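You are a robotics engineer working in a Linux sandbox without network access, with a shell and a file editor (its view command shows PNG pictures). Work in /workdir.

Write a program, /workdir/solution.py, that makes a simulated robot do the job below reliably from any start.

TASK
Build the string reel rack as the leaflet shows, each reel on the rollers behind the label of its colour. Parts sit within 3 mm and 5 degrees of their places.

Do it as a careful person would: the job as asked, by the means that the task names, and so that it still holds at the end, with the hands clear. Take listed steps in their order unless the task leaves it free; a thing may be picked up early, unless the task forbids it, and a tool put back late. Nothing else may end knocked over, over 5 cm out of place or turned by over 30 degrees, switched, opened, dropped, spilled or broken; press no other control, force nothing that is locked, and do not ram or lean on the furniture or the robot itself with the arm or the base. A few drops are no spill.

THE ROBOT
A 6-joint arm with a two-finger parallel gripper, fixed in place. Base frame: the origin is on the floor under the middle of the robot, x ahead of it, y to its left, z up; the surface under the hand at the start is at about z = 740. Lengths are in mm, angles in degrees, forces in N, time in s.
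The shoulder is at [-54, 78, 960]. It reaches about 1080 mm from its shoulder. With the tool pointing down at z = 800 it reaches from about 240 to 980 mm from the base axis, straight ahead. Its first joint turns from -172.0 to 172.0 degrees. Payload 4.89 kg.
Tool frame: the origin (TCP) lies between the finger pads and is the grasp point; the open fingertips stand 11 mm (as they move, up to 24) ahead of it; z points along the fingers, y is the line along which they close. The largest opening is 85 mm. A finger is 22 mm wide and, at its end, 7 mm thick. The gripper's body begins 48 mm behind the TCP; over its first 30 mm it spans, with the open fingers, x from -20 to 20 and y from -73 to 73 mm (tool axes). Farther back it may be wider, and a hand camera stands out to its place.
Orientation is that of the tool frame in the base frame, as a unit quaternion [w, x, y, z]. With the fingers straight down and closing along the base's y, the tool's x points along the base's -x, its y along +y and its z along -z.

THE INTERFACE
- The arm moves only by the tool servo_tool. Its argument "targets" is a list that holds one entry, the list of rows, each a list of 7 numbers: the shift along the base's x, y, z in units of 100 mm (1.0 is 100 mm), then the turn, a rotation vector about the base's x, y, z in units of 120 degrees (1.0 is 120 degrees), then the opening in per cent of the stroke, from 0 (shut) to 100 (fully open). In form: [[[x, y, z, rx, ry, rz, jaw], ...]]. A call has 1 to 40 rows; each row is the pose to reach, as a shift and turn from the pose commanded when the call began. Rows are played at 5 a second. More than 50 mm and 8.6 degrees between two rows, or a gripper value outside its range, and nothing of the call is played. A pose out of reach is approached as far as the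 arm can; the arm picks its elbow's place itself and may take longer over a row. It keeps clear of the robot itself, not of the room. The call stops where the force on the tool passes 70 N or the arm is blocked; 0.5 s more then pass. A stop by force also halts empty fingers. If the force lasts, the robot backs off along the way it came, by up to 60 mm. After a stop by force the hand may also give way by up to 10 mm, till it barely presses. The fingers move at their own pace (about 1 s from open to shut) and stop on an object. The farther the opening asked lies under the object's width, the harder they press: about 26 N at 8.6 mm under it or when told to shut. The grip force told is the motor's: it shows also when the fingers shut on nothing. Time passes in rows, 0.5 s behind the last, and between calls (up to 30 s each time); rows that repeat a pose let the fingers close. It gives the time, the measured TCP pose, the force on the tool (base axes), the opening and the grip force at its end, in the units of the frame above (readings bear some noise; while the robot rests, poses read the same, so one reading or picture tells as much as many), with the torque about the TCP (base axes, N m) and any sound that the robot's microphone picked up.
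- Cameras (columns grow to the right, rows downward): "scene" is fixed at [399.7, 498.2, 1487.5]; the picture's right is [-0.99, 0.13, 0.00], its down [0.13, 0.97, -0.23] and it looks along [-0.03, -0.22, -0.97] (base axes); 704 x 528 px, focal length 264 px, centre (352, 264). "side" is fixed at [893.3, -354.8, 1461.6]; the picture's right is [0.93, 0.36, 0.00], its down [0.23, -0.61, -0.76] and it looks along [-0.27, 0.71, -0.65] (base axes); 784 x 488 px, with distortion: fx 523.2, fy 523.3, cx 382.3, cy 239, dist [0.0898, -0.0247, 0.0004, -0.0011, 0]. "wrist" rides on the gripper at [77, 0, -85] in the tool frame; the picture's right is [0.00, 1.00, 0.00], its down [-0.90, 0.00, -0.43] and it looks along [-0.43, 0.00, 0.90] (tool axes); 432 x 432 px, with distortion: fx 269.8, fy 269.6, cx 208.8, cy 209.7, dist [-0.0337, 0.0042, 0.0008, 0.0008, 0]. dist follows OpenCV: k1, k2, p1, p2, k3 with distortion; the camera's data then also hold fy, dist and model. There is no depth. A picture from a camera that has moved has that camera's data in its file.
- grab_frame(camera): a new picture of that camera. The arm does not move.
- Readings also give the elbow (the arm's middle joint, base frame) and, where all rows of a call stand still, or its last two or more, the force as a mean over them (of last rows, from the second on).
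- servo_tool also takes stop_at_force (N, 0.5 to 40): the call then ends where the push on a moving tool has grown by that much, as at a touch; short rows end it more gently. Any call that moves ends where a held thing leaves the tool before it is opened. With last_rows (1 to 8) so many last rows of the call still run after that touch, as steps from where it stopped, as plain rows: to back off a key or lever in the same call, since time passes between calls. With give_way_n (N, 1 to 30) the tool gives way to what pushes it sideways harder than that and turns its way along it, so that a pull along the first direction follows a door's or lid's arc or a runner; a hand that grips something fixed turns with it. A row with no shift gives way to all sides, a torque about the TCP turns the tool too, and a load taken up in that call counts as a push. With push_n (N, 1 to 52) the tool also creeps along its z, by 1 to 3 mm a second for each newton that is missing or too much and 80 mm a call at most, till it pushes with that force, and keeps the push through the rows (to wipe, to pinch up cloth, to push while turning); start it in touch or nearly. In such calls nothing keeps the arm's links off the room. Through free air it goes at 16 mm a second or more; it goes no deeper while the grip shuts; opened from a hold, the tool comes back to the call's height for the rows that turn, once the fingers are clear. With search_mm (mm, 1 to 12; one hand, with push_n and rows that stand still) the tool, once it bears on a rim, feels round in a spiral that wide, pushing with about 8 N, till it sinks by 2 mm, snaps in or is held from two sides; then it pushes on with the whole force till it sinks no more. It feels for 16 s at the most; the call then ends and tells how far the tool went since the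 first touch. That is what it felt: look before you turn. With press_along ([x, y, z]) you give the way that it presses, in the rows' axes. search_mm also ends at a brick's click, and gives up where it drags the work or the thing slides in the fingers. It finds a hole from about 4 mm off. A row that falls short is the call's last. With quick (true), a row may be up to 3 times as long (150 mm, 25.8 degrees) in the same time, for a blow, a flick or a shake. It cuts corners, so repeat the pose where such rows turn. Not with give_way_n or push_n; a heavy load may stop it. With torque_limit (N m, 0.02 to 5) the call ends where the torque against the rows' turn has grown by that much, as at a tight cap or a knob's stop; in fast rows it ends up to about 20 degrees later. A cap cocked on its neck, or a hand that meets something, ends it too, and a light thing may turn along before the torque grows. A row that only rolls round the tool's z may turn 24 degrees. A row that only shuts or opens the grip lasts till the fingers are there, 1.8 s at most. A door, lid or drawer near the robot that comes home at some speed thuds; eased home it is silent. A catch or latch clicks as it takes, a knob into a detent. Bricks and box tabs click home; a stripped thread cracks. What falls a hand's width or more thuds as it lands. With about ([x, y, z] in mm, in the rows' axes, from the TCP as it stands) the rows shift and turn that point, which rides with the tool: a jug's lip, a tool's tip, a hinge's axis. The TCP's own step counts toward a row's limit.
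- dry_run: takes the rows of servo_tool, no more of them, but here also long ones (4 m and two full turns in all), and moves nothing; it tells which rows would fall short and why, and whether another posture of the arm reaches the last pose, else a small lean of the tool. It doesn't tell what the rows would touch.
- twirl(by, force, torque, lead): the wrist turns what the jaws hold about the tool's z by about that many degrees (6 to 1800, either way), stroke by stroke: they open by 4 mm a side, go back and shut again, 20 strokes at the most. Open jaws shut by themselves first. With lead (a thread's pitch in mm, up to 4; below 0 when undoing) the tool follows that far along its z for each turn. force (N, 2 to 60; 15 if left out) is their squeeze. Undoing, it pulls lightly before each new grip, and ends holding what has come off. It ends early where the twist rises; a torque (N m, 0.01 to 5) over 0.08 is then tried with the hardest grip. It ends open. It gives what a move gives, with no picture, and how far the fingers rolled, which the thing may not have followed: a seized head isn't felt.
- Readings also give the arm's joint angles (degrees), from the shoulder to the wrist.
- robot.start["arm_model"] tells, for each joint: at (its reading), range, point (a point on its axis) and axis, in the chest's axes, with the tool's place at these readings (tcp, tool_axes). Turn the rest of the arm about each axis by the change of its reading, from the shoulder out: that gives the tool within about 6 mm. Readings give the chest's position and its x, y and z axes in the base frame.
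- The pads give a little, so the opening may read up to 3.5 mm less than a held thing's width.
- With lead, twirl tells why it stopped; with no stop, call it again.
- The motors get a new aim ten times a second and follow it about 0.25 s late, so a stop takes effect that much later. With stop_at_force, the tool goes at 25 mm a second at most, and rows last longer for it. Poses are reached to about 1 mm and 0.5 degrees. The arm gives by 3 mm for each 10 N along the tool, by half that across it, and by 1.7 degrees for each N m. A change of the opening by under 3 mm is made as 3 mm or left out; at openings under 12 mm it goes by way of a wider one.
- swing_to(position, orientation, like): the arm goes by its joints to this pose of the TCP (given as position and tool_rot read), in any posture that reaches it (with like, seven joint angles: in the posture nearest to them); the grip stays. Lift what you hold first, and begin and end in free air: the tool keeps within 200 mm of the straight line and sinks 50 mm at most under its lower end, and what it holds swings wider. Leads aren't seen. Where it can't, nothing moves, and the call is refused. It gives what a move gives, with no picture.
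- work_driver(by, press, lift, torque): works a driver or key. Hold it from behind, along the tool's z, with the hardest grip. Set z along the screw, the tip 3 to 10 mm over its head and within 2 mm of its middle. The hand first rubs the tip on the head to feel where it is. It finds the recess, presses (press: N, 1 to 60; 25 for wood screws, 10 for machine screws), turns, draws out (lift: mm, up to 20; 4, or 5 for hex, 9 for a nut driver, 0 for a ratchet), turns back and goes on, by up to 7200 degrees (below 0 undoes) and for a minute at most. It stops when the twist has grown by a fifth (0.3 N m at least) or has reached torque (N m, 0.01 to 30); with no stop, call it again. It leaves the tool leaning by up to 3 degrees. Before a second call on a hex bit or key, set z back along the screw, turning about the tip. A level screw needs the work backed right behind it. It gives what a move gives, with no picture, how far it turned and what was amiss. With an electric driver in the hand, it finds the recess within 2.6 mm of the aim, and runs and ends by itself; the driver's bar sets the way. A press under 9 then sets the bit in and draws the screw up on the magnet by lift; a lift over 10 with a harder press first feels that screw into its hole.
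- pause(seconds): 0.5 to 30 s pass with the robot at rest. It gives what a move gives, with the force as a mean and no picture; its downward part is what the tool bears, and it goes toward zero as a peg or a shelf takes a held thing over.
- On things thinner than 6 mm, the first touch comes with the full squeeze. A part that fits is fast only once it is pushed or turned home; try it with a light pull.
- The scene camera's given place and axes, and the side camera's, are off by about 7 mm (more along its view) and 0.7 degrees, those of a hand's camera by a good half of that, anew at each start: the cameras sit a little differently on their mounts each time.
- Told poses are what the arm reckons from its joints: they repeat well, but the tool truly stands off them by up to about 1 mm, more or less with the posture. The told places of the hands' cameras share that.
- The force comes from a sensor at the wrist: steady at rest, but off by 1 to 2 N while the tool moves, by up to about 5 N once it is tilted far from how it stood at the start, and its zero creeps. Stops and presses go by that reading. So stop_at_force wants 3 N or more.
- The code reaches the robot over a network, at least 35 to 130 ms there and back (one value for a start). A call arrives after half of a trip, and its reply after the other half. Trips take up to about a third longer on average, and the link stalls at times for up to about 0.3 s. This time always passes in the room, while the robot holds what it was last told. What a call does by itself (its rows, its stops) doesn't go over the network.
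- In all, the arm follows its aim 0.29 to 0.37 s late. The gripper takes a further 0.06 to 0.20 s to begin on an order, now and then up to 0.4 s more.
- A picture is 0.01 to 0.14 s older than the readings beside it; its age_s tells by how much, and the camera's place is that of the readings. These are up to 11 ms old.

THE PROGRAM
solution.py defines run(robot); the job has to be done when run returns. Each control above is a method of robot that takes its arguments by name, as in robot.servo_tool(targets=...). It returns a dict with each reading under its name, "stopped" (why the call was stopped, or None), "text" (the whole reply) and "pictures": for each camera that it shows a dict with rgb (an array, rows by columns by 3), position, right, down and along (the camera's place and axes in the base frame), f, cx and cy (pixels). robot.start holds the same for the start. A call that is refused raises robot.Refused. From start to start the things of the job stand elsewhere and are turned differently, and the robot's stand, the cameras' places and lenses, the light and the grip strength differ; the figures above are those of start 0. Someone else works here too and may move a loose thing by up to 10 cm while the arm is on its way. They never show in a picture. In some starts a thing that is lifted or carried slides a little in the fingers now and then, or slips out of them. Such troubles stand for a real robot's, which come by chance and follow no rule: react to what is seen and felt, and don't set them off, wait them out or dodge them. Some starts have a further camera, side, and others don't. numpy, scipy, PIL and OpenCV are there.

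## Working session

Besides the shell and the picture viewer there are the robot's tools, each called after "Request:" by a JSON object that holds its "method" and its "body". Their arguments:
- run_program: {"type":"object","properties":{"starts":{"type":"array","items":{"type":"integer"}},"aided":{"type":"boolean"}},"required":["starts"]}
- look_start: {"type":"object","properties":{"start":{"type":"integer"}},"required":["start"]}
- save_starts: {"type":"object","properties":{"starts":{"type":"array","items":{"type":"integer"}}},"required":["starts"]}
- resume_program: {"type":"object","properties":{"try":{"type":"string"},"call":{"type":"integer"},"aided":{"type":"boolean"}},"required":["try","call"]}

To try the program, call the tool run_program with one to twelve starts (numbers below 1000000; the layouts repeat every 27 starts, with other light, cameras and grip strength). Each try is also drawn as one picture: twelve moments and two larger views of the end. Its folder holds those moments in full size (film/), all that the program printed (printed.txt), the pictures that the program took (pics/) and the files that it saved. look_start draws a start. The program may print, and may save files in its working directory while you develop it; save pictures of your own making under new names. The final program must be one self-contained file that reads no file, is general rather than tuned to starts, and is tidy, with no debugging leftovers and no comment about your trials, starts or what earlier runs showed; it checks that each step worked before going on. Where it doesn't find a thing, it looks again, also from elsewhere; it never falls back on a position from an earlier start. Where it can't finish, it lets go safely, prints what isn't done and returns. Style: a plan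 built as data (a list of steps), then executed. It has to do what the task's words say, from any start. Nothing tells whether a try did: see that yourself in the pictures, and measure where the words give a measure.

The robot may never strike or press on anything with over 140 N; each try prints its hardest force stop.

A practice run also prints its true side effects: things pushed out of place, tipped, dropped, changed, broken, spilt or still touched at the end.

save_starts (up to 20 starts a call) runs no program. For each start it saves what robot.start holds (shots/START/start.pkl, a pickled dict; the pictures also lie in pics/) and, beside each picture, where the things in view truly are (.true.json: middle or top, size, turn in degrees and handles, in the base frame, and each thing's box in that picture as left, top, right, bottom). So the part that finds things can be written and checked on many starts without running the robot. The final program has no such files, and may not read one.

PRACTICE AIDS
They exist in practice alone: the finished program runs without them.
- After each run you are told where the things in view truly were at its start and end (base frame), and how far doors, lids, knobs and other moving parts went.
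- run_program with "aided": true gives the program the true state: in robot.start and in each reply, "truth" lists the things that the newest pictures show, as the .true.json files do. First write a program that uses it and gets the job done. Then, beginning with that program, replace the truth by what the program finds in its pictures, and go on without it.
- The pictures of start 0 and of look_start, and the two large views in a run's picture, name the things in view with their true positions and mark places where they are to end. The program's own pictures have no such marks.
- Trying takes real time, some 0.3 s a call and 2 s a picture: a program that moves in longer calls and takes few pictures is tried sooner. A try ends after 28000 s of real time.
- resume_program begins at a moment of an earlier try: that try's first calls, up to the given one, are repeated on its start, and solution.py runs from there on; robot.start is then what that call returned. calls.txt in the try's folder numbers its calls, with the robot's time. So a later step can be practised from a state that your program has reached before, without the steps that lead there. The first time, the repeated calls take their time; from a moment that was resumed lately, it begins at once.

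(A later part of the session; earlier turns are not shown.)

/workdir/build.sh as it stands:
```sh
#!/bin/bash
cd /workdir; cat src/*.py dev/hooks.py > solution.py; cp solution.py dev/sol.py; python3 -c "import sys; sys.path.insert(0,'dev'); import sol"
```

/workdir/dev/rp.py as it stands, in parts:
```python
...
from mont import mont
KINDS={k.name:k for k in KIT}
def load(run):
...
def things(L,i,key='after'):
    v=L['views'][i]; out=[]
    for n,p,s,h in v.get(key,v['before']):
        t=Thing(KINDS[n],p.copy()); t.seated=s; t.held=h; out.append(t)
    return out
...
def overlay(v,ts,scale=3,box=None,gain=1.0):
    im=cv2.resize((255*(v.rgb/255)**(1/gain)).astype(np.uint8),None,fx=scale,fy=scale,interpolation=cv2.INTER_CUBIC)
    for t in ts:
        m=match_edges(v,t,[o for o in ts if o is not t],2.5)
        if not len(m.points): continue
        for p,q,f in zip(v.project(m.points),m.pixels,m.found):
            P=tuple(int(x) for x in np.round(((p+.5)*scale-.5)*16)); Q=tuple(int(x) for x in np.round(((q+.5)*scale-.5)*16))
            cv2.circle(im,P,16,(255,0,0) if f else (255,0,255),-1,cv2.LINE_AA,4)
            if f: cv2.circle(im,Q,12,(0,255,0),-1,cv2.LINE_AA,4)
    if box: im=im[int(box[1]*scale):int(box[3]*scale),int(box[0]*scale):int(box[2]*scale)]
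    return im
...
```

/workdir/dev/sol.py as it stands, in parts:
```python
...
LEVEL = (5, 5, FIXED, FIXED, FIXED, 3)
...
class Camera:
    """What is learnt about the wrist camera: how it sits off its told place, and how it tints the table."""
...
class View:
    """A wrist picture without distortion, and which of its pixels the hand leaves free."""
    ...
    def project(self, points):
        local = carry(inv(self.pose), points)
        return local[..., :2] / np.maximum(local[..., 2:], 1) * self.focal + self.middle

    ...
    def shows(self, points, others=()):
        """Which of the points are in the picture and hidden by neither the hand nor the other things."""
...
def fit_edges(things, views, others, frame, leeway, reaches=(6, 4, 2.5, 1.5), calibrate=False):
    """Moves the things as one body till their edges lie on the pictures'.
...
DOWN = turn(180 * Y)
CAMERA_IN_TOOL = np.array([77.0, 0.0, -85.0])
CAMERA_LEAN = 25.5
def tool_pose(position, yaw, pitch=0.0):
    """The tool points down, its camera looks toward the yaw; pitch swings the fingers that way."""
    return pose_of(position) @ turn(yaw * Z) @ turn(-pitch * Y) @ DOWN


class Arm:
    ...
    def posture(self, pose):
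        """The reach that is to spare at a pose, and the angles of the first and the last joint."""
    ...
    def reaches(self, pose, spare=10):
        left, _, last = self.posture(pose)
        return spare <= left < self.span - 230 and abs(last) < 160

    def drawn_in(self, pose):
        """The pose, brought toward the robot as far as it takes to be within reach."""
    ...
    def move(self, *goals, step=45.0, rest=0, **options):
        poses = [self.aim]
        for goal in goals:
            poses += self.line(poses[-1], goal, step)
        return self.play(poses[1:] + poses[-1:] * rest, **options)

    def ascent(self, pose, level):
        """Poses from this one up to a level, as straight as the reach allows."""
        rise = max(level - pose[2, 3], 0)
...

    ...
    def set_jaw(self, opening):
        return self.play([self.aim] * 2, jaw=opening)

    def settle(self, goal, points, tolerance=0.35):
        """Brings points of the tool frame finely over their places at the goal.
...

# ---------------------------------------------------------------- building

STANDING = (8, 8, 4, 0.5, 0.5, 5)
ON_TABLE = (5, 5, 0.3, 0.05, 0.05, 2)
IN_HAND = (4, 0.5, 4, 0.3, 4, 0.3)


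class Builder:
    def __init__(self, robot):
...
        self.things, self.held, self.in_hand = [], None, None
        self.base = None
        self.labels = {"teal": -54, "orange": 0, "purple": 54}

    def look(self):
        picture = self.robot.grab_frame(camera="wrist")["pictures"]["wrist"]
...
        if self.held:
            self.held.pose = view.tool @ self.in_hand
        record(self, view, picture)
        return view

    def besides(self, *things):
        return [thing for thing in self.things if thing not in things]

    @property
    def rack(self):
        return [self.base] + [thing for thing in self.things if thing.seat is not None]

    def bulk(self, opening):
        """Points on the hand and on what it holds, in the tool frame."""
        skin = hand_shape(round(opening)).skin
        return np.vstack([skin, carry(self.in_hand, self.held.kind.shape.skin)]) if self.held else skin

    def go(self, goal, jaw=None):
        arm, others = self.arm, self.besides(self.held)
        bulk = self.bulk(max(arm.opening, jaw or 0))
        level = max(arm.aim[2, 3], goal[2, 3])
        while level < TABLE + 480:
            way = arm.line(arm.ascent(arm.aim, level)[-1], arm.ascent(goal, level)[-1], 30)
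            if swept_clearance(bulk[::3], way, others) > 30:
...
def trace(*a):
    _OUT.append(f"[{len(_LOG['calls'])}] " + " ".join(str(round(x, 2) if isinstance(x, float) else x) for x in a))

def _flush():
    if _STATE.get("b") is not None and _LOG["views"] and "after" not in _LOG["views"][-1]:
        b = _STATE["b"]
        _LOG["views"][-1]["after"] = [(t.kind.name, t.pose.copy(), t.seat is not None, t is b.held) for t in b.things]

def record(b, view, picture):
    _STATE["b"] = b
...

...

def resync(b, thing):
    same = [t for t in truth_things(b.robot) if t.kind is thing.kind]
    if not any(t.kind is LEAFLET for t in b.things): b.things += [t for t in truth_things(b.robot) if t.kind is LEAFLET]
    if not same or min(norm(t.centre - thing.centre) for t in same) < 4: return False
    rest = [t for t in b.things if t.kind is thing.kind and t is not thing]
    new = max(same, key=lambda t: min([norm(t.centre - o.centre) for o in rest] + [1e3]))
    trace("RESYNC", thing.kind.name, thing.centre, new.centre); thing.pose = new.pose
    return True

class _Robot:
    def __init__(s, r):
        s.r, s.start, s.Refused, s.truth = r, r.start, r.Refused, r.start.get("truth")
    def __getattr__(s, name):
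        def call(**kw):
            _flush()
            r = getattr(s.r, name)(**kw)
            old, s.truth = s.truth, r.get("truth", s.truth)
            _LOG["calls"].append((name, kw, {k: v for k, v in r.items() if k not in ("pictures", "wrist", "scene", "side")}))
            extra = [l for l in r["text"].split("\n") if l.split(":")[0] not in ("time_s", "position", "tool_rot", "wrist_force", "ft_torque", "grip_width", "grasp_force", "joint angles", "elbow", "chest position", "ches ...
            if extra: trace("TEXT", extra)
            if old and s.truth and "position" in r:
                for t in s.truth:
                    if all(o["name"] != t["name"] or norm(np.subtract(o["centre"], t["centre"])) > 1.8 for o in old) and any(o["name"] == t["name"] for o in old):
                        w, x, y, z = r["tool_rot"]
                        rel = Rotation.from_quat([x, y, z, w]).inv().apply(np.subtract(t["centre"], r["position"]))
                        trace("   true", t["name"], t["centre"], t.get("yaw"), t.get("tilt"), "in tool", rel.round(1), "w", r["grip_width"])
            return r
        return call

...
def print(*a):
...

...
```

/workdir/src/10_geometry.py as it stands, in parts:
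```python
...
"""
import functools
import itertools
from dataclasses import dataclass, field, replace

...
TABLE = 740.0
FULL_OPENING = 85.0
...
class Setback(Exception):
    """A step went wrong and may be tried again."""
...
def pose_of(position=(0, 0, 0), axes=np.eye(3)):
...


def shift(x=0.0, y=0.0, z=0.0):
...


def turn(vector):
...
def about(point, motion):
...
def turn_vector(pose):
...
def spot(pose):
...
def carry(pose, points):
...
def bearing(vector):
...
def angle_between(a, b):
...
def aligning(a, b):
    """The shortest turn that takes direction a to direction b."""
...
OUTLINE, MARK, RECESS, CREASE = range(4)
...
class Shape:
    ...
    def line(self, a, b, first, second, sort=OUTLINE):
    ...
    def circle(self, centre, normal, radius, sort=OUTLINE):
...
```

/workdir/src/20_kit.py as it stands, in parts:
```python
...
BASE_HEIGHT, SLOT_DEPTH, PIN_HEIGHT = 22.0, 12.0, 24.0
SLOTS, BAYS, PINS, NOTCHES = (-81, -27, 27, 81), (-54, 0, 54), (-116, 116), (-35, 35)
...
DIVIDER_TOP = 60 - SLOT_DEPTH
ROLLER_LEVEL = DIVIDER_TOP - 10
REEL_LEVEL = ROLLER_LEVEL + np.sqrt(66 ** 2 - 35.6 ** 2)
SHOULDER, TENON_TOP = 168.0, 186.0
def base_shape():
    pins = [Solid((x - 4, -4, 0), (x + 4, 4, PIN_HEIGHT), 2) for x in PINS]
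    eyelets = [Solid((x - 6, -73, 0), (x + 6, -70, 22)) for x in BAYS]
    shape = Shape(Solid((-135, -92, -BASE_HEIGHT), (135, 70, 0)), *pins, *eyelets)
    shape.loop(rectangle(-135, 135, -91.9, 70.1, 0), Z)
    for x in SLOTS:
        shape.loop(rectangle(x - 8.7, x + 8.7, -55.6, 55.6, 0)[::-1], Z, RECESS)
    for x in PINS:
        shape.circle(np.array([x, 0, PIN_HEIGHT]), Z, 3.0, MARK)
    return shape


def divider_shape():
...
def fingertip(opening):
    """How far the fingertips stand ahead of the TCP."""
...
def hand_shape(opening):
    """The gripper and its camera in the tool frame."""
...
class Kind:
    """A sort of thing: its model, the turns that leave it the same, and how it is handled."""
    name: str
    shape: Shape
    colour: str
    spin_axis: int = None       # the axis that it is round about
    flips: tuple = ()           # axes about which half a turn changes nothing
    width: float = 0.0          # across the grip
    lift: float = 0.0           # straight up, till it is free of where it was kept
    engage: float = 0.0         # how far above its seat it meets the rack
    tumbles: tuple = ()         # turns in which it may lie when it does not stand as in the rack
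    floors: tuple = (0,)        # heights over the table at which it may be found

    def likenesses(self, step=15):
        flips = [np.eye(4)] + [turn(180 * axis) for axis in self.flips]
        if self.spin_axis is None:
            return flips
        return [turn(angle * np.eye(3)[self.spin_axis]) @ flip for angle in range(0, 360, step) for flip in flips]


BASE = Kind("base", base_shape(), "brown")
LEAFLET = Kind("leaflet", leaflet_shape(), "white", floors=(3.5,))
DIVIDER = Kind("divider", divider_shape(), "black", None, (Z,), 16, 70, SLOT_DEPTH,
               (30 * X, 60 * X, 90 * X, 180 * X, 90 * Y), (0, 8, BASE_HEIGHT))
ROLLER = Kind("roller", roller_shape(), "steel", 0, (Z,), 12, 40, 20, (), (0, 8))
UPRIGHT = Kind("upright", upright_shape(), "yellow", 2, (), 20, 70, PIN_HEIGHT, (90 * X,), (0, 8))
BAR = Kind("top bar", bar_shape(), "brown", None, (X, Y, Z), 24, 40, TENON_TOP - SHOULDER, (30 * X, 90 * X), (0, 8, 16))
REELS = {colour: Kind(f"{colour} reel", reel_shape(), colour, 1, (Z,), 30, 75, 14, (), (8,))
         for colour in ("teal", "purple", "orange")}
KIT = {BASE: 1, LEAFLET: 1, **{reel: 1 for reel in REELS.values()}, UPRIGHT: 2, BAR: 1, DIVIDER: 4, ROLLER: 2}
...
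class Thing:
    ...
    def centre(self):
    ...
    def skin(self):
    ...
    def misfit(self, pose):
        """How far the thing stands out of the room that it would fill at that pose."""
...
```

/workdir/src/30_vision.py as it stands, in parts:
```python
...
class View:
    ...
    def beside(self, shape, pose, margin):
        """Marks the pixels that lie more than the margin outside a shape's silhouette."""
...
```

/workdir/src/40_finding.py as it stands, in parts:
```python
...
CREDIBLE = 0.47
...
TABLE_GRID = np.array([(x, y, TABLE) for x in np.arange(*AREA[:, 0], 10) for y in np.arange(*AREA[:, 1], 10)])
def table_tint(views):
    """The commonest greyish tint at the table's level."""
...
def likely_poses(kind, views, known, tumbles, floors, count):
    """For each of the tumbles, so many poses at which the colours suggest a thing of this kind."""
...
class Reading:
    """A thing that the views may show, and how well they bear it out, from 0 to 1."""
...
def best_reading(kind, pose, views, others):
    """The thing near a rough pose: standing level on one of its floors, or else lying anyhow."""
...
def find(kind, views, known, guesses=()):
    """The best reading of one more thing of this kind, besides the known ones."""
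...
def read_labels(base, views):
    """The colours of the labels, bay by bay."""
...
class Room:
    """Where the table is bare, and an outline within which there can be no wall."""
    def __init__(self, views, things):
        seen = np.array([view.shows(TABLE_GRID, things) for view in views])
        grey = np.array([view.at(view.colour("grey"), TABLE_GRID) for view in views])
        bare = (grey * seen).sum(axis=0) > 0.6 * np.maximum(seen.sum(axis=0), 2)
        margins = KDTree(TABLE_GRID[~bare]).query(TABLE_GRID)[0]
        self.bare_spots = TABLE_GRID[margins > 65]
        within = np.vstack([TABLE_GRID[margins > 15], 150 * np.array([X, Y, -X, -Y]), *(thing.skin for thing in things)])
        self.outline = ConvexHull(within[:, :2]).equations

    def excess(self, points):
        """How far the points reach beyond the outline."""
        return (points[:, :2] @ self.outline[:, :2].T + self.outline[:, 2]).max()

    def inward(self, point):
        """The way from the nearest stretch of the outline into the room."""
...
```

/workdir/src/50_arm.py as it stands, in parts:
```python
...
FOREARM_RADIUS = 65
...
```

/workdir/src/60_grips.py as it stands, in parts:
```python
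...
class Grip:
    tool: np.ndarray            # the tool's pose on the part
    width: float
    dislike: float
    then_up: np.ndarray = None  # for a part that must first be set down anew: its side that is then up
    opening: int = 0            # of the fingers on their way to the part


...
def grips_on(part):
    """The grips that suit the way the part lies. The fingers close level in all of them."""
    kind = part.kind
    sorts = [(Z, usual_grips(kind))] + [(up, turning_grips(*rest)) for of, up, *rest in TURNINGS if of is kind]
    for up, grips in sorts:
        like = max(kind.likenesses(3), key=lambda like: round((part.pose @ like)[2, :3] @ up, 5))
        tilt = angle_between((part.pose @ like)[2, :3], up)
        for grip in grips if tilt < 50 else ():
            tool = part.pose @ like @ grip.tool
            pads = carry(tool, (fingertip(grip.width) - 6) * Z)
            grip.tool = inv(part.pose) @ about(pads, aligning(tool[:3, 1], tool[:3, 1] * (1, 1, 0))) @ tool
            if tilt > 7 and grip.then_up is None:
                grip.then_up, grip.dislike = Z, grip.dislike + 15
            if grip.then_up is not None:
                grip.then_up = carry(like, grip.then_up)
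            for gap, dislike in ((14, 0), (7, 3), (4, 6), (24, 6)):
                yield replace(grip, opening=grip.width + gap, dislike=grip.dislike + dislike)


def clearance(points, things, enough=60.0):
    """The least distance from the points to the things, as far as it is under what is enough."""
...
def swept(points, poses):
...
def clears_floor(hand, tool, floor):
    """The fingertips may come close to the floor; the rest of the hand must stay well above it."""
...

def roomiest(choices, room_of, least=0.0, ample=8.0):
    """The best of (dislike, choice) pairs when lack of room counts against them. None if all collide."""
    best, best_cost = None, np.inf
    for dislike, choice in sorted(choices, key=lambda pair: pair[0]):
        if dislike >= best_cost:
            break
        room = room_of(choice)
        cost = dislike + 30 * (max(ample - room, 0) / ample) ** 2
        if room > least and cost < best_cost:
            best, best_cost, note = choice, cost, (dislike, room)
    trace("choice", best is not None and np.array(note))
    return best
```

```bash
cd /workdir && python3 - <<'EOF'
p='src/60_grips.py'; s=open(p).read()
a=s.index("def roomiest")
s=s[:a]+'''def cheapest_first(choices, further_cost):
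    """The choices of (dislike, choice) pairs by rising total cost. The further cost is reckoned only at need."""
    queue = [(dislike, False, number, choice) for number, (dislike, choice) in enumerate(choices)]
    heapq.heapify(queue)
    while queue and queue[0][0] < np.inf:
        cost, reckoned, number, choice = heapq.heappop(queue)
        if reckoned:
            trace("choice", cost)
            yield choice
        else:
            heapq.heappush(queue, (cost + further_cost(choice), True, number, choice))
'''
open(p,'w').write(s)
p='src/10_geometry.py'; s=open(p).read()
s=s.replace("import functools\n","import functools\nimport heapq\n")
open(p,'w').write(s)
p='src/20_kit.py'; s=open(p).read()
s=s.replace('''        shape.circle(np.array([x, 0, PIN_HEIGHT]), Z, 3.0, MARK)
''','''        shape.circle(np.array([x, 0, PIN_HEIGHT]), Z, 3.0, MARK)
    shape.core = np.array([(x, y, -2) for x in np.linspace(-130, 130, 15) for y in np.linspace(-87, 65, 8)
                           if abs(x) > 100 or y > 60])
''')
s=s.replace('''    floors: tuple = (0,)        # heights over the table at which it may be found
''','''    floors: tuple = (0,)        # heights over the table at which it may stand
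    ends: tuple = (0 * X,)      # its points that must come down exactly over their places
''')
s=s.replace("(0, 8, BASE_HEIGHT))","(0, 8, BASE_HEIGHT), (55 * X - 30 * Z, -55 * X - 30 * Z))")
s=s.replace("12, 40, 20, (), (0, 8))","12, 40, 20, (), (0, 8), (85 * X, -85 * X))")
s=s.replace("(30 * X, 90 * X), (0, 8, 16))","(30 * X, 90 * X), (0, 8, 16), tuple(x * X for x in PINS))")
a=s.index("KIT = {"); b=s.index("\n",a)
s=s[:a]+"PARTS = {UPRIGHT: 2, **{reel: 1 for reel in REELS.values()}, BAR: 1, DIVIDER: 4, ROLLER: 2}"+s[b:]
open(p,'w').write(s)

open('src/70_scout.py','w').write('''

# ---------------------------------------------------------------- keeping track of things

SWEEP = ((-10, 780), (8, 760), (25, 640), (45, 560), (62, 640), (52, 760))     # bearing and distance
SWEEP_LEVEL = TABLE + 400
ROUND = ((-110, -5), (-20, -20), (70, 5))                                      # swing and pitch
FURTHER_PLACES = ((60, 800), (55, 500), (30, 500), (35, 800), (5, 850), (0, 550))
SEATED = 3.5


def on_table(direction, distance):
    return carry(turn(direction * Z), (distance, 0, TABLE))


class Scout:
    """Moves the hand about the things, looks at them, and knows where they are."""

    def __init__(self, robot):
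        self.robot, self.arm, self.camera = robot, Arm(robot), Camera()
        self.things, self.base, self.room = [], None, None
        self.held = self.grip = self.in_hand = None
        self.plan, self.built = [], {}

    def besides(self, *things):
        return [thing for thing in self.things if thing is not self.held and thing not in things]

    def loose_parts(self):
        return [thing for thing in self.besides(*self.built.values()) if thing.kind in PARTS]

    def bulk(self, opening=FULL_OPENING):
        """Points on the hand and on what it holds, in the tool frame."""
        if not self.held:
            return hand_shape(round(opening)).skin[::3]
        return np.vstack([hand_shape(self.grip.width).skin[::3], carry(self.in_hand, self.held.kind.shape.skin)])

    def space(self, points, poses, things):
        """The least distance of the things from the forearm and from these points of the tool frame."""
        forearm = np.vstack([self.arm.forearm(pose) for pose in poses])
        return min(clearance(swept(points, poses), things), clearance(forearm, things, 130) - FOREARM_RADIUS)

    def airy(self, bulk, poses):
        return swept(bulk, poses)[:, 2].min() > TABLE + 90 and self.space(bulk, poses, self.besides()) > 35

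    def off_walls(self, pose, bulk, allowed=0.0):
        excess = self.room.excess(carry(pose, bulk))
        return pose_of(max(excess - allowed, 0) * self.room.inward(spot(pose))) @ pose

    def go(self, goal, jaw=None):
        """Rises as far as it takes, crosses over the things and comes straight down to the goal."""
        arm, bulk = self.arm, self.bulk(max(self.arm.opening, jaw or 0))
        for level in max(arm.aim[2, 3], goal[2, 3]) + np.arange(0, 500, 25):
            up, down = arm.ascent(arm.aim, level), arm.ascent(goal, level)[::-1]
            across = arm.line(up[-1], down[0], 40)
            if self.airy(bulk, across):
                break
        if self.room:
            allowed = max(self.room.excess(swept(bulk, [up[-1], down[0]])), 0)
            across = [self.off_walls(pose, bulk, allowed) for pose in across]
        arm.move(*up[1:], *across, *down[1:], jaw=jaw, rest=2)

    def look(self):
        picture = self.robot.grab_frame(camera="wrist")["pictures"]["wrist"]
        view = View(picture, self.arm.pose, self.arm.opening, self.camera)
        if self.held:
            self.held.pose = view.tool @ self.in_hand
        record(self, view, picture)
        return view

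    def look_at(self, point, swing, pitch, distance):
        """A view of the point, from as near to the wanted place as things and walls allow."""
        yaw, bulk = bearing(point) + swing, self.bulk()
        eye = point - distance * tool_pose(point, yaw, pitch + CAMERA_LEAN)[:3, 2]
        goal = tool_pose(eye, yaw, pitch) @ pose_of(-CAMERA_IN_TOOL)
        for _ in range(15):
            goal = self.arm.drawn_in(self.off_walls(self.off_walls(goal, bulk), bulk))
            if self.airy(bulk, [goal]):
                break
            goal = shift(z=25) @ goal
        self.go(goal, None if self.held else FULL_OPENING)
        view = self.look()
        if self.held:
            view.free &= view.beside(self.held.kind.shape, self.held.pose, 12)
        return view

    def look_round(self, point):
        return [self.look_at(np.array([*point[:2], TABLE + 25]), swing, pitch, 300) for swing, pitch in ROUND]

    def search(self, name, views, read, hints=(), credible=CREDIBLE):
        """Reads a thing from the views, adding views from further places till the reading is credible."""
        reading = read(views)
        places = [reading.thing.centre] if reading.merit > credible / 2 else []
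        places += [*hints, *(on_table(*place) for place in FURTHER_PLACES)]
        while reading.merit < credible:
            trace("missing", name, reading.merit)
            if not places:
                raise Setback(f"the {name} is not to be found")
            views += self.look_round(places.pop(0))
            reading = read(views[-9:])
        trace("found", name, reading.merit, reading.thing.centre, turn_vector(reading.thing.pose))
        return reading.thing

    def move_base(self, pose):
        self.base.pose = pose
        for step, part in self.built.items():
            part.pose = pose @ step.seat

    def read_base(self, views):
        poses = [self.base.pose] if self.base else []
        best = Reading()
        for pose in itertools.chain(poses, likely_poses(BASE, views, [], [0 * X], BASE.floors, 5)):
            best = max(best, best_reading(BASE, pose, views, [Thing(step.kind, pose @ step.seat) for step in self.built]))
            if best.merit > 0.7:
                break
        return best

    def calibrate(self, views):
        """Corrects the camera's mount on the base, trying the base both ways round."""
        first_error, results = self.camera.error, []
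        for pose in (self.base.pose, about(self.base.centre, turn(180 * Z)) @ self.base.pose):
            self.camera.error = first_error
            fit = fit_edges(Thing(BASE, pose), views, self.besides(self.base), pose, LEVEL, (8, 6, 4, 2.5, 1.5, 1.5), True)
            results.append((fit, self.camera.error))
        fit, self.camera.error = max(results, key=lambda result: result[0])
        trace("calibrated", [r[0].support for r in results], spot(self.camera.error), turn_vector(self.camera.error))
        self.base.pose = fit.pose
        return fit.support

    def survey(self):
        """Finds the whole kit and calibrates the camera. Gives the colours of the labels."""
        views = []
        for direction, distance in SWEEP:
            self.go(self.arm.drawn_in(turn(direction * Z) @ tool_pose((distance, 0, SWEEP_LEVEL), 0, -8)), FULL_OPENING)
            views.append(self.look())
        self.camera.tint = table_tint(views)
        leaflet = find(LEAFLET, views, [])
        self.things = [leaflet.thing] if leaflet.merit > 0.2 else []
        self.room = Room(views, self.things)
        self.base = self.search(BASE.name, views, self.read_base, credible=0.25)
        self.calibrate(views)
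        self.things = [self.base]
        self.note_tall_things(views)
        views += self.look_round(self.base.centre)
        views += [self.look_at(self.base.centre, swing, -10, 200) for swing in (90, -90)]
        if self.calibrate(views) < 0.6:
            raise Setback("the base is not seen clearly")
        self.things = [self.base]
        self.note_tall_things(views)
        self.complete(views)
        self.room = Room(views, self.things)
        return read_labels(self.base, views)

    def note_tall_things(self, views):
        for kind in (LEAFLET, UPRIGHT, UPRIGHT, *REELS.values()):
            reading = find(kind, views, self.things)
            trace("tall", kind.name, reading.merit, reading.thing and reading.thing.centre)
            if reading.merit > CREDIBLE:
                self.things.append(reading.thing)
        self.room = Room(views, self.things)

    def complete(self, views, lost=()):
        """Searches for the parts that are missing, first where they were lost."""
        for kind, count in PARTS.items():
            guesses = [thing.pose for thing in lost if thing.kind is kind]
            hints = [spot(pose) for pose in guesses] + [thing.centre for thing in self.loose_parts() if thing.kind is kind][:1]
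            guesses += [self.base.pose @ step.seat for step in self.plan if step.kind is kind and step not in self.built]
            for _ in range(count - sum(thing.kind is kind for thing in self.things)):
                read = functools.partial(find, kind, known=self.besides(), guesses=guesses)
                self.things.append(self.search(kind.name, views, read, hints))

    def is_seated(self, step, part, views):
        fit = fit_edges(part, views, self.besides(part), pose_of(part.centre), (1, 1, 1, 0.5, 0.5, 0.5), (3, 2, 1.5))
        trace("seated?", step, fit.support, fit.samples, Thing(part.kind, fit.pose).misfit(self.base.pose @ step.seat))
        return fit.support > 0.45 and Thing(part.kind, fit.pose).misfit(self.base.pose @ step.seat) < SEATED

    def review(self, point, lost=()):
        """Looks round a point, and finds anew whatever is not where it was thought to be."""
        views, lost = self.look_round(point), list(lost)

        def in_sight(thing):
            return sum(view.shows(thing.core, self.besides(thing, self.base)).mean() > 0.5 for view in views) > 1

        if in_sight(self.base) or norm((self.base.centre - point)[:2]) < 150:
            self.move_base(self.search(BASE.name, views, self.read_base, [self.base.centre]).pose)
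        for step, part in list(self.built.items()):
            if in_sight(part) and not self.is_seated(step, part, views):
                del self.built[step]
        for part in list(filter(in_sight, self.loose_parts())):
            reading = best_reading(part.kind, part.pose, views, self.besides(part))
            trace("reviewed", part.kind.name, reading.merit, reading.thing and reading.thing.centre - part.centre)
            if reading.merit > 0.6:
                part.pose = reading.thing.pose
            else:
                self.things.remove(part)
                lost.append(part)
        self.complete(views, lost)
        for step, part in itertools.product(self.plan, self.loose_parts()):
            if part.kind is step.kind and part.misfit(self.base.pose @ step.seat) < SEATED:
                self.built[step] = part
''')

open('src/80_build.py','w').write('''

# ---------------------------------------------------------------- building

SLIDES = sorted(range(-4, 31, 2), key=abs)
OFFSETS = [0 * X] * 2 + [carry(turn(angle * Z), radius * X) for radius in (1.2, 2.4) for angle in (0, 120, 240, 60, 180, 300)]
TRIES = 8


class Builder(Scout):
    """Picks parts up and sets them into the rack."""

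    def crowding(self, points, tool, things, ample=8.0):
        """The cost of coming straight down to a pose close to things or walls; endless for a collision."""
        way = [self.arm.drawn_in(shift(z=z) @ tool) for z in (0, 15, 40, 70, 100, 140, 180)]
        excess = self.room.excess(carry(tool, points))
        space = self.space(points, way, things) if excess < 90 and self.space(points, way[:1], things) > 0 else 0
        return 30 * (max(ample - space, 0) / ample) ** 2 + (max(excess, 0) / 15) ** 2 if space > 0 else np.inf

    def awkwardness(self, tool, lift):
        """How little the arm likes to work at a pose; endless if it cannot."""
        if angle_between(tool[:3, 2], -Z) > 64 or not (self.arm.reaches(tool) and self.arm.reaches(shift(z=lift) @ tool)):
            return np.inf
        return abs(self.arm.posture(tool)[2]) / 90

    def choose_grip(self, parts):
        """The part that is easiest to take and the grip for it, or None."""
        def further_cost(choice):
            part, grip = choice
            tool, hand = part.pose @ grip.tool, hand_shape(grip.opening).skin
            floor = TABLE + 8 * (part.skin[:, 2].min() > TABLE + 5)
            cost = self.awkwardness(tool, part.kind.lift)
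            if cost == np.inf or not clears_floor(hand, tool, floor):
                return np.inf
            if clearance(swept(hand, [shift(z=z) @ tool for z in (0, 10, 20)]), [part], 5) < 1.2:
                return np.inf
            cost += sum(12 * np.exp(-norm(spot(failed) - spot(tool)) / 8) for failed in self.failed_grips)
            return cost + self.crowding(hand, tool, self.besides(part))

        choices = [(grip.dislike, (part, grip)) for part in parts for grip in grips_on(part)]
        return next(cheapest_first(choices, further_cost), None)

    def see_closely(self, part, least):
        """Corrects the pose of the part below the hand."""
        view = self.look()
        fit = max(fit_edges(Thing(part.kind, pose_of(nudge) @ part.pose), [view], self.besides(part),
                            pose_of(part.centre), (3, 3, 0.1, 0.03, 0.03, 2)) for nudge in (0 * X, 3 * X, -3 * X, 3 * Y, -3 * Y))
        trace("fit part", fit.support, fit.samples, spot(inv(part.pose) @ fit.pose), turn_vector(inv(part.pose) @ fit.pose))
        if fit.support < least:
            raise Setback(f"the {part.kind.name} is not where it was")
        part.pose = fit.pose

    def pick(self, part, grip, least):
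        arm, kind = self.arm, part.kind
        trace("grip", kind.name, part.centre, spot(grip.tool), "lean", angle_between((part.pose @ grip.tool)[:3, 2], -Z), grip.opening, grip.then_up)
        self.go(arm.drawn_in(shift(z=65) @ part.pose @ grip.tool), grip.opening)
        self.see_closely(part, least)
        tool = part.pose @ grip.tool
        arm.move(arm.drawn_in(shift(z=50) @ tool))
        arm.move(tool, step=5, touch=5)
        if arm.pose[2, 3] - tool[2, 3] > 3.5:
            self.failed_grips.append(tool)
            raise Setback(f"the fingers met something beside the {kind.name}")
        arm.set_jaw(0)
        trace("gripped", arm.opening, arm.force, spot(inv(arm.pose) @ tool))
        if not -4 < arm.opening - grip.width < 6:
            arm.set_jaw(grip.opening)
            self.failed_grips.append(tool)
            raise Setback(f"the fingers missed the {kind.name}")
        miss = inv(arm.pose) @ tool
        self.held, self.grip = part, grip
        self.in_hand = pose_of(spot(miss) * (1, 0, 1)) @ turn(turn_vector(miss) * Y) @ grip.in_hand
        arm.move(shift(z=kind.lift) @ arm.aim, step=12)
        if grip.then_up is None and arm.opening > grip.width + 2:
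            self.grip = replace(grip, then_up=part.pose[2, :3])

    def holds(self):
        return self.arm.opening > self.grip.width - 6

    def see_held(self, view):
        """Finds how the held part has slid or swung in the fingers. Tells whether it is seen there."""
        if not self.holds():
            raise Setback(f"the {self.held.kind.name} slipped out")
        part, pads = self.held, view.tool @ shift(z=fingertip(self.grip.width) - 8)
        along = 0.1 if part.kind is UPRIGHT else 1

        def fit_from(pose, swing, doubt):
            fit = fit_edges(Thing(part.kind, pose), [view], self.besides(), pads, (along, 0.2, 1, 0.2, swing, 0.2), (4, 2.5, 1.5))
            return replace(fit, support=fit.support - doubt)

        swing = 0.5 if part.kind is UPRIGHT or self.grip.then_up is not None else 0.03
        fit = max(fit_from(shift(z=-slide) @ part.pose, swing, abs(slide) / 600) for slide in SLIDES)
        if part.kind.spin_axis != 1:
            fit = max(fit, *(fit_from(pads @ turn(angle * Y) @ inv(pads) @ pose, 2, 0.06)
                             for angle in (-9, -6, -4, -2, 2, 4, 6, 9) for pose in (part.pose, fit.pose)))
        d = inv(pads) @ fit.pose @ inv(part.pose) @ pads
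        trace("fit held", fit.support, fit.samples, spot(d), turn_vector(d), "centre", carry(inv(view.tool) @ fit.pose, part.kind.shape.centre))
        if fit.support > 0.35:
            part.pose, self.in_hand = fit.pose, inv(view.tool) @ fit.pose
        return fit.support > 0.35

    def see_base(self, view):
        base = self.base
        fit = fit_edges(base, [view], self.besides(base) + [self.held], base.pose, (3, 3, 0.1, 0.01, 0.01, 2))
        trace("fit base", fit.support, fit.samples, spot(inv(base.pose) @ fit.pose), turn_vector(inv(base.pose) @ fit.pose))
        if fit.support < 0.55:
            raise Setback("the base is not where it was")
        self.move_base(fit.pose)

    def choose_target(self, step):
        """Of the part's poses that all fill the seat, the one that suits the hand best."""
        kind, choices = step.kind, []
        for like in kind.likenesses(3):
            tool = self.base.pose @ step.seat @ like @ inv(self.in_hand)
            dislike = angle_between(tool[:3, 2], -Z) / 5 + self.awkwardness(tool, kind.engage + 30)
            if kind is UPRIGHT:
                dislike += (angle_between(tool[:3, 0], self.base.pose[:3, :3] @ spot(step.seat)) / 50) ** 2
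            choices.append((dislike, (tool, step.seat @ like)))
        hand = hand_shape(kind.width + 8).skin
        for _, target in cheapest_first(choices, lambda choice: self.crowding(hand, choice[0], self.besides())):
            return target
        return None

    def insert(self, step):
        """Brings the held part into its seat, aiming anew each time it lands on a rim. Tells whether it is in."""
        arm, kind, target = self.arm, step.kind, self.choose_target(step)
        if target is None:
            return False
        snug = kind in (DIVIDER, UPRIGHT, BAR)

        def goal(height=0.0):
            return shift(z=height) @ self.base.pose @ target @ inv(self.in_hand)

        def sight():
            view = self.look()
            seen = self.see_held(view)
            self.see_base(view)
            return seen

        rack_top = max(thing.skin[:, 2].max() for thing in (self.base, *self.built.values()))
        over_rack = rack_top + 20 - carry(self.base.pose @ target, kind.shape.skin)[:, 2].min()
        self.go(arm.drawn_in(goal(over_rack)))
        if not sight():
            return False
        arm.move(arm.drawn_in(goal(over_rack)))
        for attempt, offset in enumerate(OFFSETS):
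            arm.move(goal(kind.engage + 20), step=8 if attempt else 30, rest=1)
            if attempt or over_rack > kind.engage + 70:
                sight()
            aside = pose_of(offset + stage_offset(step, attempt))
            arm.settle(aside @ goal(kind.engage + 5), carry(self.in_hand, kind.ends), 0.35 if snug else 0.7)
            before = spot(arm.pose) - spot(goal())
            touched = arm.move(aside @ goal(-12), step=2.5, touch=10 if snug else 5)
            height = arm.pose[2, 3] - goal()[2, 3]
            trace("inserted", kind.name, attempt, touched, "before", before @ arm.pose[:3, :3], "after", (spot(arm.pose) - spot(goal())) @ arm.pose[:3, :3], arm.force)
            if touched and height > kind.engage / 5 and self.see_held(self.look()):
                height = max((carry(self.held.pose, kind.ends) - carry(self.base.pose @ target, kind.ends))[:, 2])
                trace("height", height)
            if touched and height <= kind.engage / 5:
                return True
            arm.move(shift(z=goal(kind.engage + 12)[2, 3] - arm.aim[2, 3]) @ arm.aim, step=4)
        return False

    def let_go(self, gap):
        arm = self.arm
        self.held.pose = arm.pose @ self.in_hand
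        arm.set_jaw(self.grip.width + gap)
        self.held = None
        arm.move(arm.drawn_in(shift(z=70) @ arm.aim), step=15, rest=1)

    def choose_resting_place(self, resting):
        """A place and a yaw at which the held part can be set on bare table and taken again."""
        part, bulk = self.held, self.bulk()

        def further_cost(choice):
            tool = resting(*choice)
            margin = self.room.margins(carry(tool @ self.in_hand, part.kind.shape.core)).min()
            cost = self.awkwardness(tool, 70) + max(50 - margin, 0) / 5 if margin > 20 else np.inf
            return cost + self.crowding(bulk, tool, self.besides(), ample=50) if cost < np.inf else cost

        choices = [(abs(norm(place[:2]) - 650) / 40 + norm(place - spot(self.arm.pose)) / 150, (place, yaw))
                   for place in self.room.bare_spots for yaw in range(0, 360, 20)]
        for choice in itertools.islice(cheapest_first(choices, further_cost), 40):
            if self.choose_grip([Thing(part.kind, resting(*choice) @ self.in_hand)]):
                return choice
        raise Setback(f"there is no room to set the {part.kind.name} down")

    def set_aside(self):
        """Sets the held part down on bare table, turned as its grip intends."""
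        arm, part = self.arm, self.held
        up = part.pose[2, :3] if self.grip.then_up is None else self.grip.then_up

        def resting(place, yaw):
            tool = turn(yaw * Z) @ aligning((DOWN @ self.in_hand)[:3, :3] @ up, Z) @ DOWN
            lying = Thing(part.kind, tool @ self.in_hand)
            return pose_of(place - (*lying.centre[:2], lying.skin[:, 2].min())) @ tool

        self.see_held(self.look())
        choice = self.choose_resting_place(resting)
        trace("set aside", *choice)
        self.go(shift(z=45) @ resting(*choice))
        self.see_held(self.look())
        arm.move(shift(z=35) @ resting(*choice))
        arm.move(shift(z=-12) @ resting(*choice), step=2.5, touch=4)
        self.let_go(14)

    def carry_out(self, step, first_try):
        """One go at a step. A part that lies badly, or is in the way, is only set down anew."""
        if not self.held:
            parts = [part for part in self.loose_parts() if part.kind is step.kind]
            neighbours = [other for other in self.loose_parts() if other not in parts and clearance(other.skin, parts) < 40]
            choice = self.choose_grip(parts) or self.choose_grip(neighbours)
            if not choice:
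                raise Setback(f"there is no room to grip the {step.kind.name}")
            self.pick(*choice, least=0.55 if first_try else 0.4)
        part = self.held
        if part.kind is step.kind and self.grip.then_up is None and self.insert(step):
            self.let_go(8)
            part.pose = self.base.pose @ step.seat
            self.built[step] = part
            if not self.is_seated(step, part, [self.look()]):
                self.review(self.base.centre)
        else:
            self.set_aside()
            self.review(part.centre)

    def recover(self):
        """Gets clear of the things after a setback, and looks at what has become of them."""
        arm, lost = self.arm, []
        if self.held:
            arm.set_jaw(0)
            self.held.pose = arm.pose @ self.in_hand
            if not self.holds():
                lost = [self.held]
                self.let_go(8)
                self.things.remove(lost[0])
        else:
            arm.move(arm.drawn_in(shift(z=70) @ arm.aim), step=15)
        self.review(spot(arm.pose), lost)

    def undone(self):
        return [step for step in self.plan if step not in self.built]

    def execute(self, plan):
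        self.plan, tries = plan, dict.fromkeys(plan, 0)
        while self.undone():
            step = self.undone()[0]
            tries[step] += 1
            trace("== step", step, tries[step])
            if tries[step] > TRIES:
                raise Setback(f"too many tries at: {step}")
            try:
                self.carry_out(step, tries[step] == 1)
                if not self.undone():
                    self.review(self.base.centre)
            except Setback as setback:
                print(f"{step}: {setback}")
                self.recover()

    def withdraw(self):
        """Sets down what is still held and takes the hand clear of the work."""
        arm = self.arm
        if self.held:
            try:
                self.set_aside()
            except Setback:
                arm.move(shift(z=TABLE - arm.aim[2, 3]) @ arm.aim, step=5, touch=4)
                self.let_go(14)
        self.go(turn(np.clip(bearing(spot(arm.aim)), 0, 50) * Z) @ tool_pose((480, 0, SWEEP_LEVEL), 0))


@dataclass(eq=False)
class Step:
    kind: Kind
    seat: np.ndarray            # the part's pose on the base
    where: str

    def __str__(self):
        return f"{self.kind.name} {self.where}"


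def make_plan(label_colours):
    """The leaflet's steps, in its order."""
    across = turn(90 * Z)
    return [*(Step(DIVIDER, shift(x, 0, DIVIDER_TOP - 30) @ across, f"into slot {n}") for n, x in enumerate(SLOTS, 1)),
            *(Step(ROLLER, shift(0, y, ROLLER_LEVEL), f"into the {row} notches") for row, y in zip(("front", "rear"), NOTCHES)),
            *(Step(REELS[colour], shift(x, 0, REEL_LEVEL) @ across, "behind its label") for colour, x in zip(label_colours, BAYS)),
            *(Step(UPRIGHT, shift(x), f"onto pin {n}") for n, x in enumerate(PINS, 1)),
            Step(BAR, shift(z=SHOULDER + 7), "onto the uprights")]


def run(robot):
    builder = Builder(robot)
    try:
        builder.execute(make_plan(builder.survey()))
        print("The rack is built.")
    except Setback as setback:
        print(f"Giving up, as {setback}. Not done: {', '.join(map(str, builder.undone())) or 'the whole rack'}.")
    try:
        builder.withdraw()
    except Setback as setback:
        print(f"The hand could not be taken clear: {setback}")
''')
import os; os.remove('src/70_build.py')
p='src/70_scout.py'; s=open(p).read()
s=s.replace("self.plan, self.built = [], {}","self.plan, self.built, self.failed_grips = [], {}, []")
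open(p,'w').write(s)
p='src/40_finding.py'; s=open(p).read()
s=s.replace('''        margins = KDTree(TABLE_GRID[~bare]).query(TABLE_GRID)[0]
        self.bare_spots = TABLE_GRID[margins > 65]
''','''        self.clutter = KDTree(TABLE_GRID[~bare, :2])
        margins = self.margins(TABLE_GRID)
        self.bare_spots = TABLE_GRID[(margins > 40) & (TABLE_GRID[:, :2] % 30 == 0).all(axis=1)]
''').replace('''    def excess(self''','''    def margins(self, points):
        """How far the table is bare around each of the points."""
        return self.clutter.query(points[:, :2])[0]

    def excess(self''')
open(p,'w').write(s)
p='src/60_grips.py'; s=open(p).read()
s=s.replace('''    opening: int = 0 ''','''    in_hand: np.ndarray = None  # the part's pose in the tool frame, once the pads have squared it
    opening: int = 0 ''')
s=s.replace('''            tool = part.pose @ like @ grip.tool
''','''            tool, grip.in_hand = part.pose @ like @ grip.tool, inv(like @ grip.tool)
''')
open(p,'w').write(s)
p='dev/hooks.py'; s=open(p).read()
s=s.replace("t.seat is not None","t in b.built.values()")
a=s.index("def resync"); b=s.index("class _Robot")
s=s[:a]+"def stage_offset(step, attempt): return 0 * X\n\n"+s[b:]
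s=s.replace("str(round(x, 2) if isinstance(x, float) else x)","str(round(float(x), 2) if isinstance(x, (float, np.floating)) else np.array(x) if isinstance(x, list) and x and isinstance(x[0], np.floating) else x)")
open(p,'w').write(s)
p='dev/rp.py'; s=open(p).read()
s=s.replace("for k in KIT}","for k in [BASE,LEAFLET,*PARTS]}").replace("v.project(m.points)","v.project(carry(t.pose,m.points))")
open(p,'w').write(s)
open('build.sh','w').write('''#!/bin/bash
cd /workdir; cat src/*.py dev/hooks.py $1 > solution.py; cp solution.py dev/sol.py; python3 -c "import sys; sys.path.insert(0,'dev'); import sol"
''')
EOF
./build.sh; cat dev/fake.py
```

```text
import pickle,sys,json,numpy as np
from sol import *
import sol
from tab2 import truth
class Fake:
    Refused=KeyError
    def __init__(s,n):
        s.start=pickle.load(open(f'/workdir/shots/{n}/start.pkl','rb')); s.start['truth']=truth(n)
if __name__=='__main__':
  for n in range(27):
    r=sol._Robot(Fake(n)); b=Builder(r); b.things=truth_things(r); b.base=[t for t in b.things if t.kind is BASE][0]
    if n==0: sol._print(b.arm.span,b.arm.side_offset,b.arm.wrist_offset,b.arm.tool_length,b.arm.posture(b.arm.pose))
    out=[]
    for kind,seat in PLAN:
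        try:
            part,grip,op=b.plan_grip([t for t in b.things if t.kind is kind and t.seat is None]); a=sol._OUT[-1].split()[2:]
            b.held,b.in_hand=part,inv(grip); t=b.plan_placing(seat); c=sol._OUT[-1].split()[2:]
            b.held=None; part.seat=seat; part.pose=b.base.pose@seat
            out.append(f"{kind.name[0]}:{a[0]}/{float(a[1]):.0f},{c[0]}/{float(c[1]):.0f}")
        except Setback as e: out.append(str(e))
    sol._print(n,*out)
```

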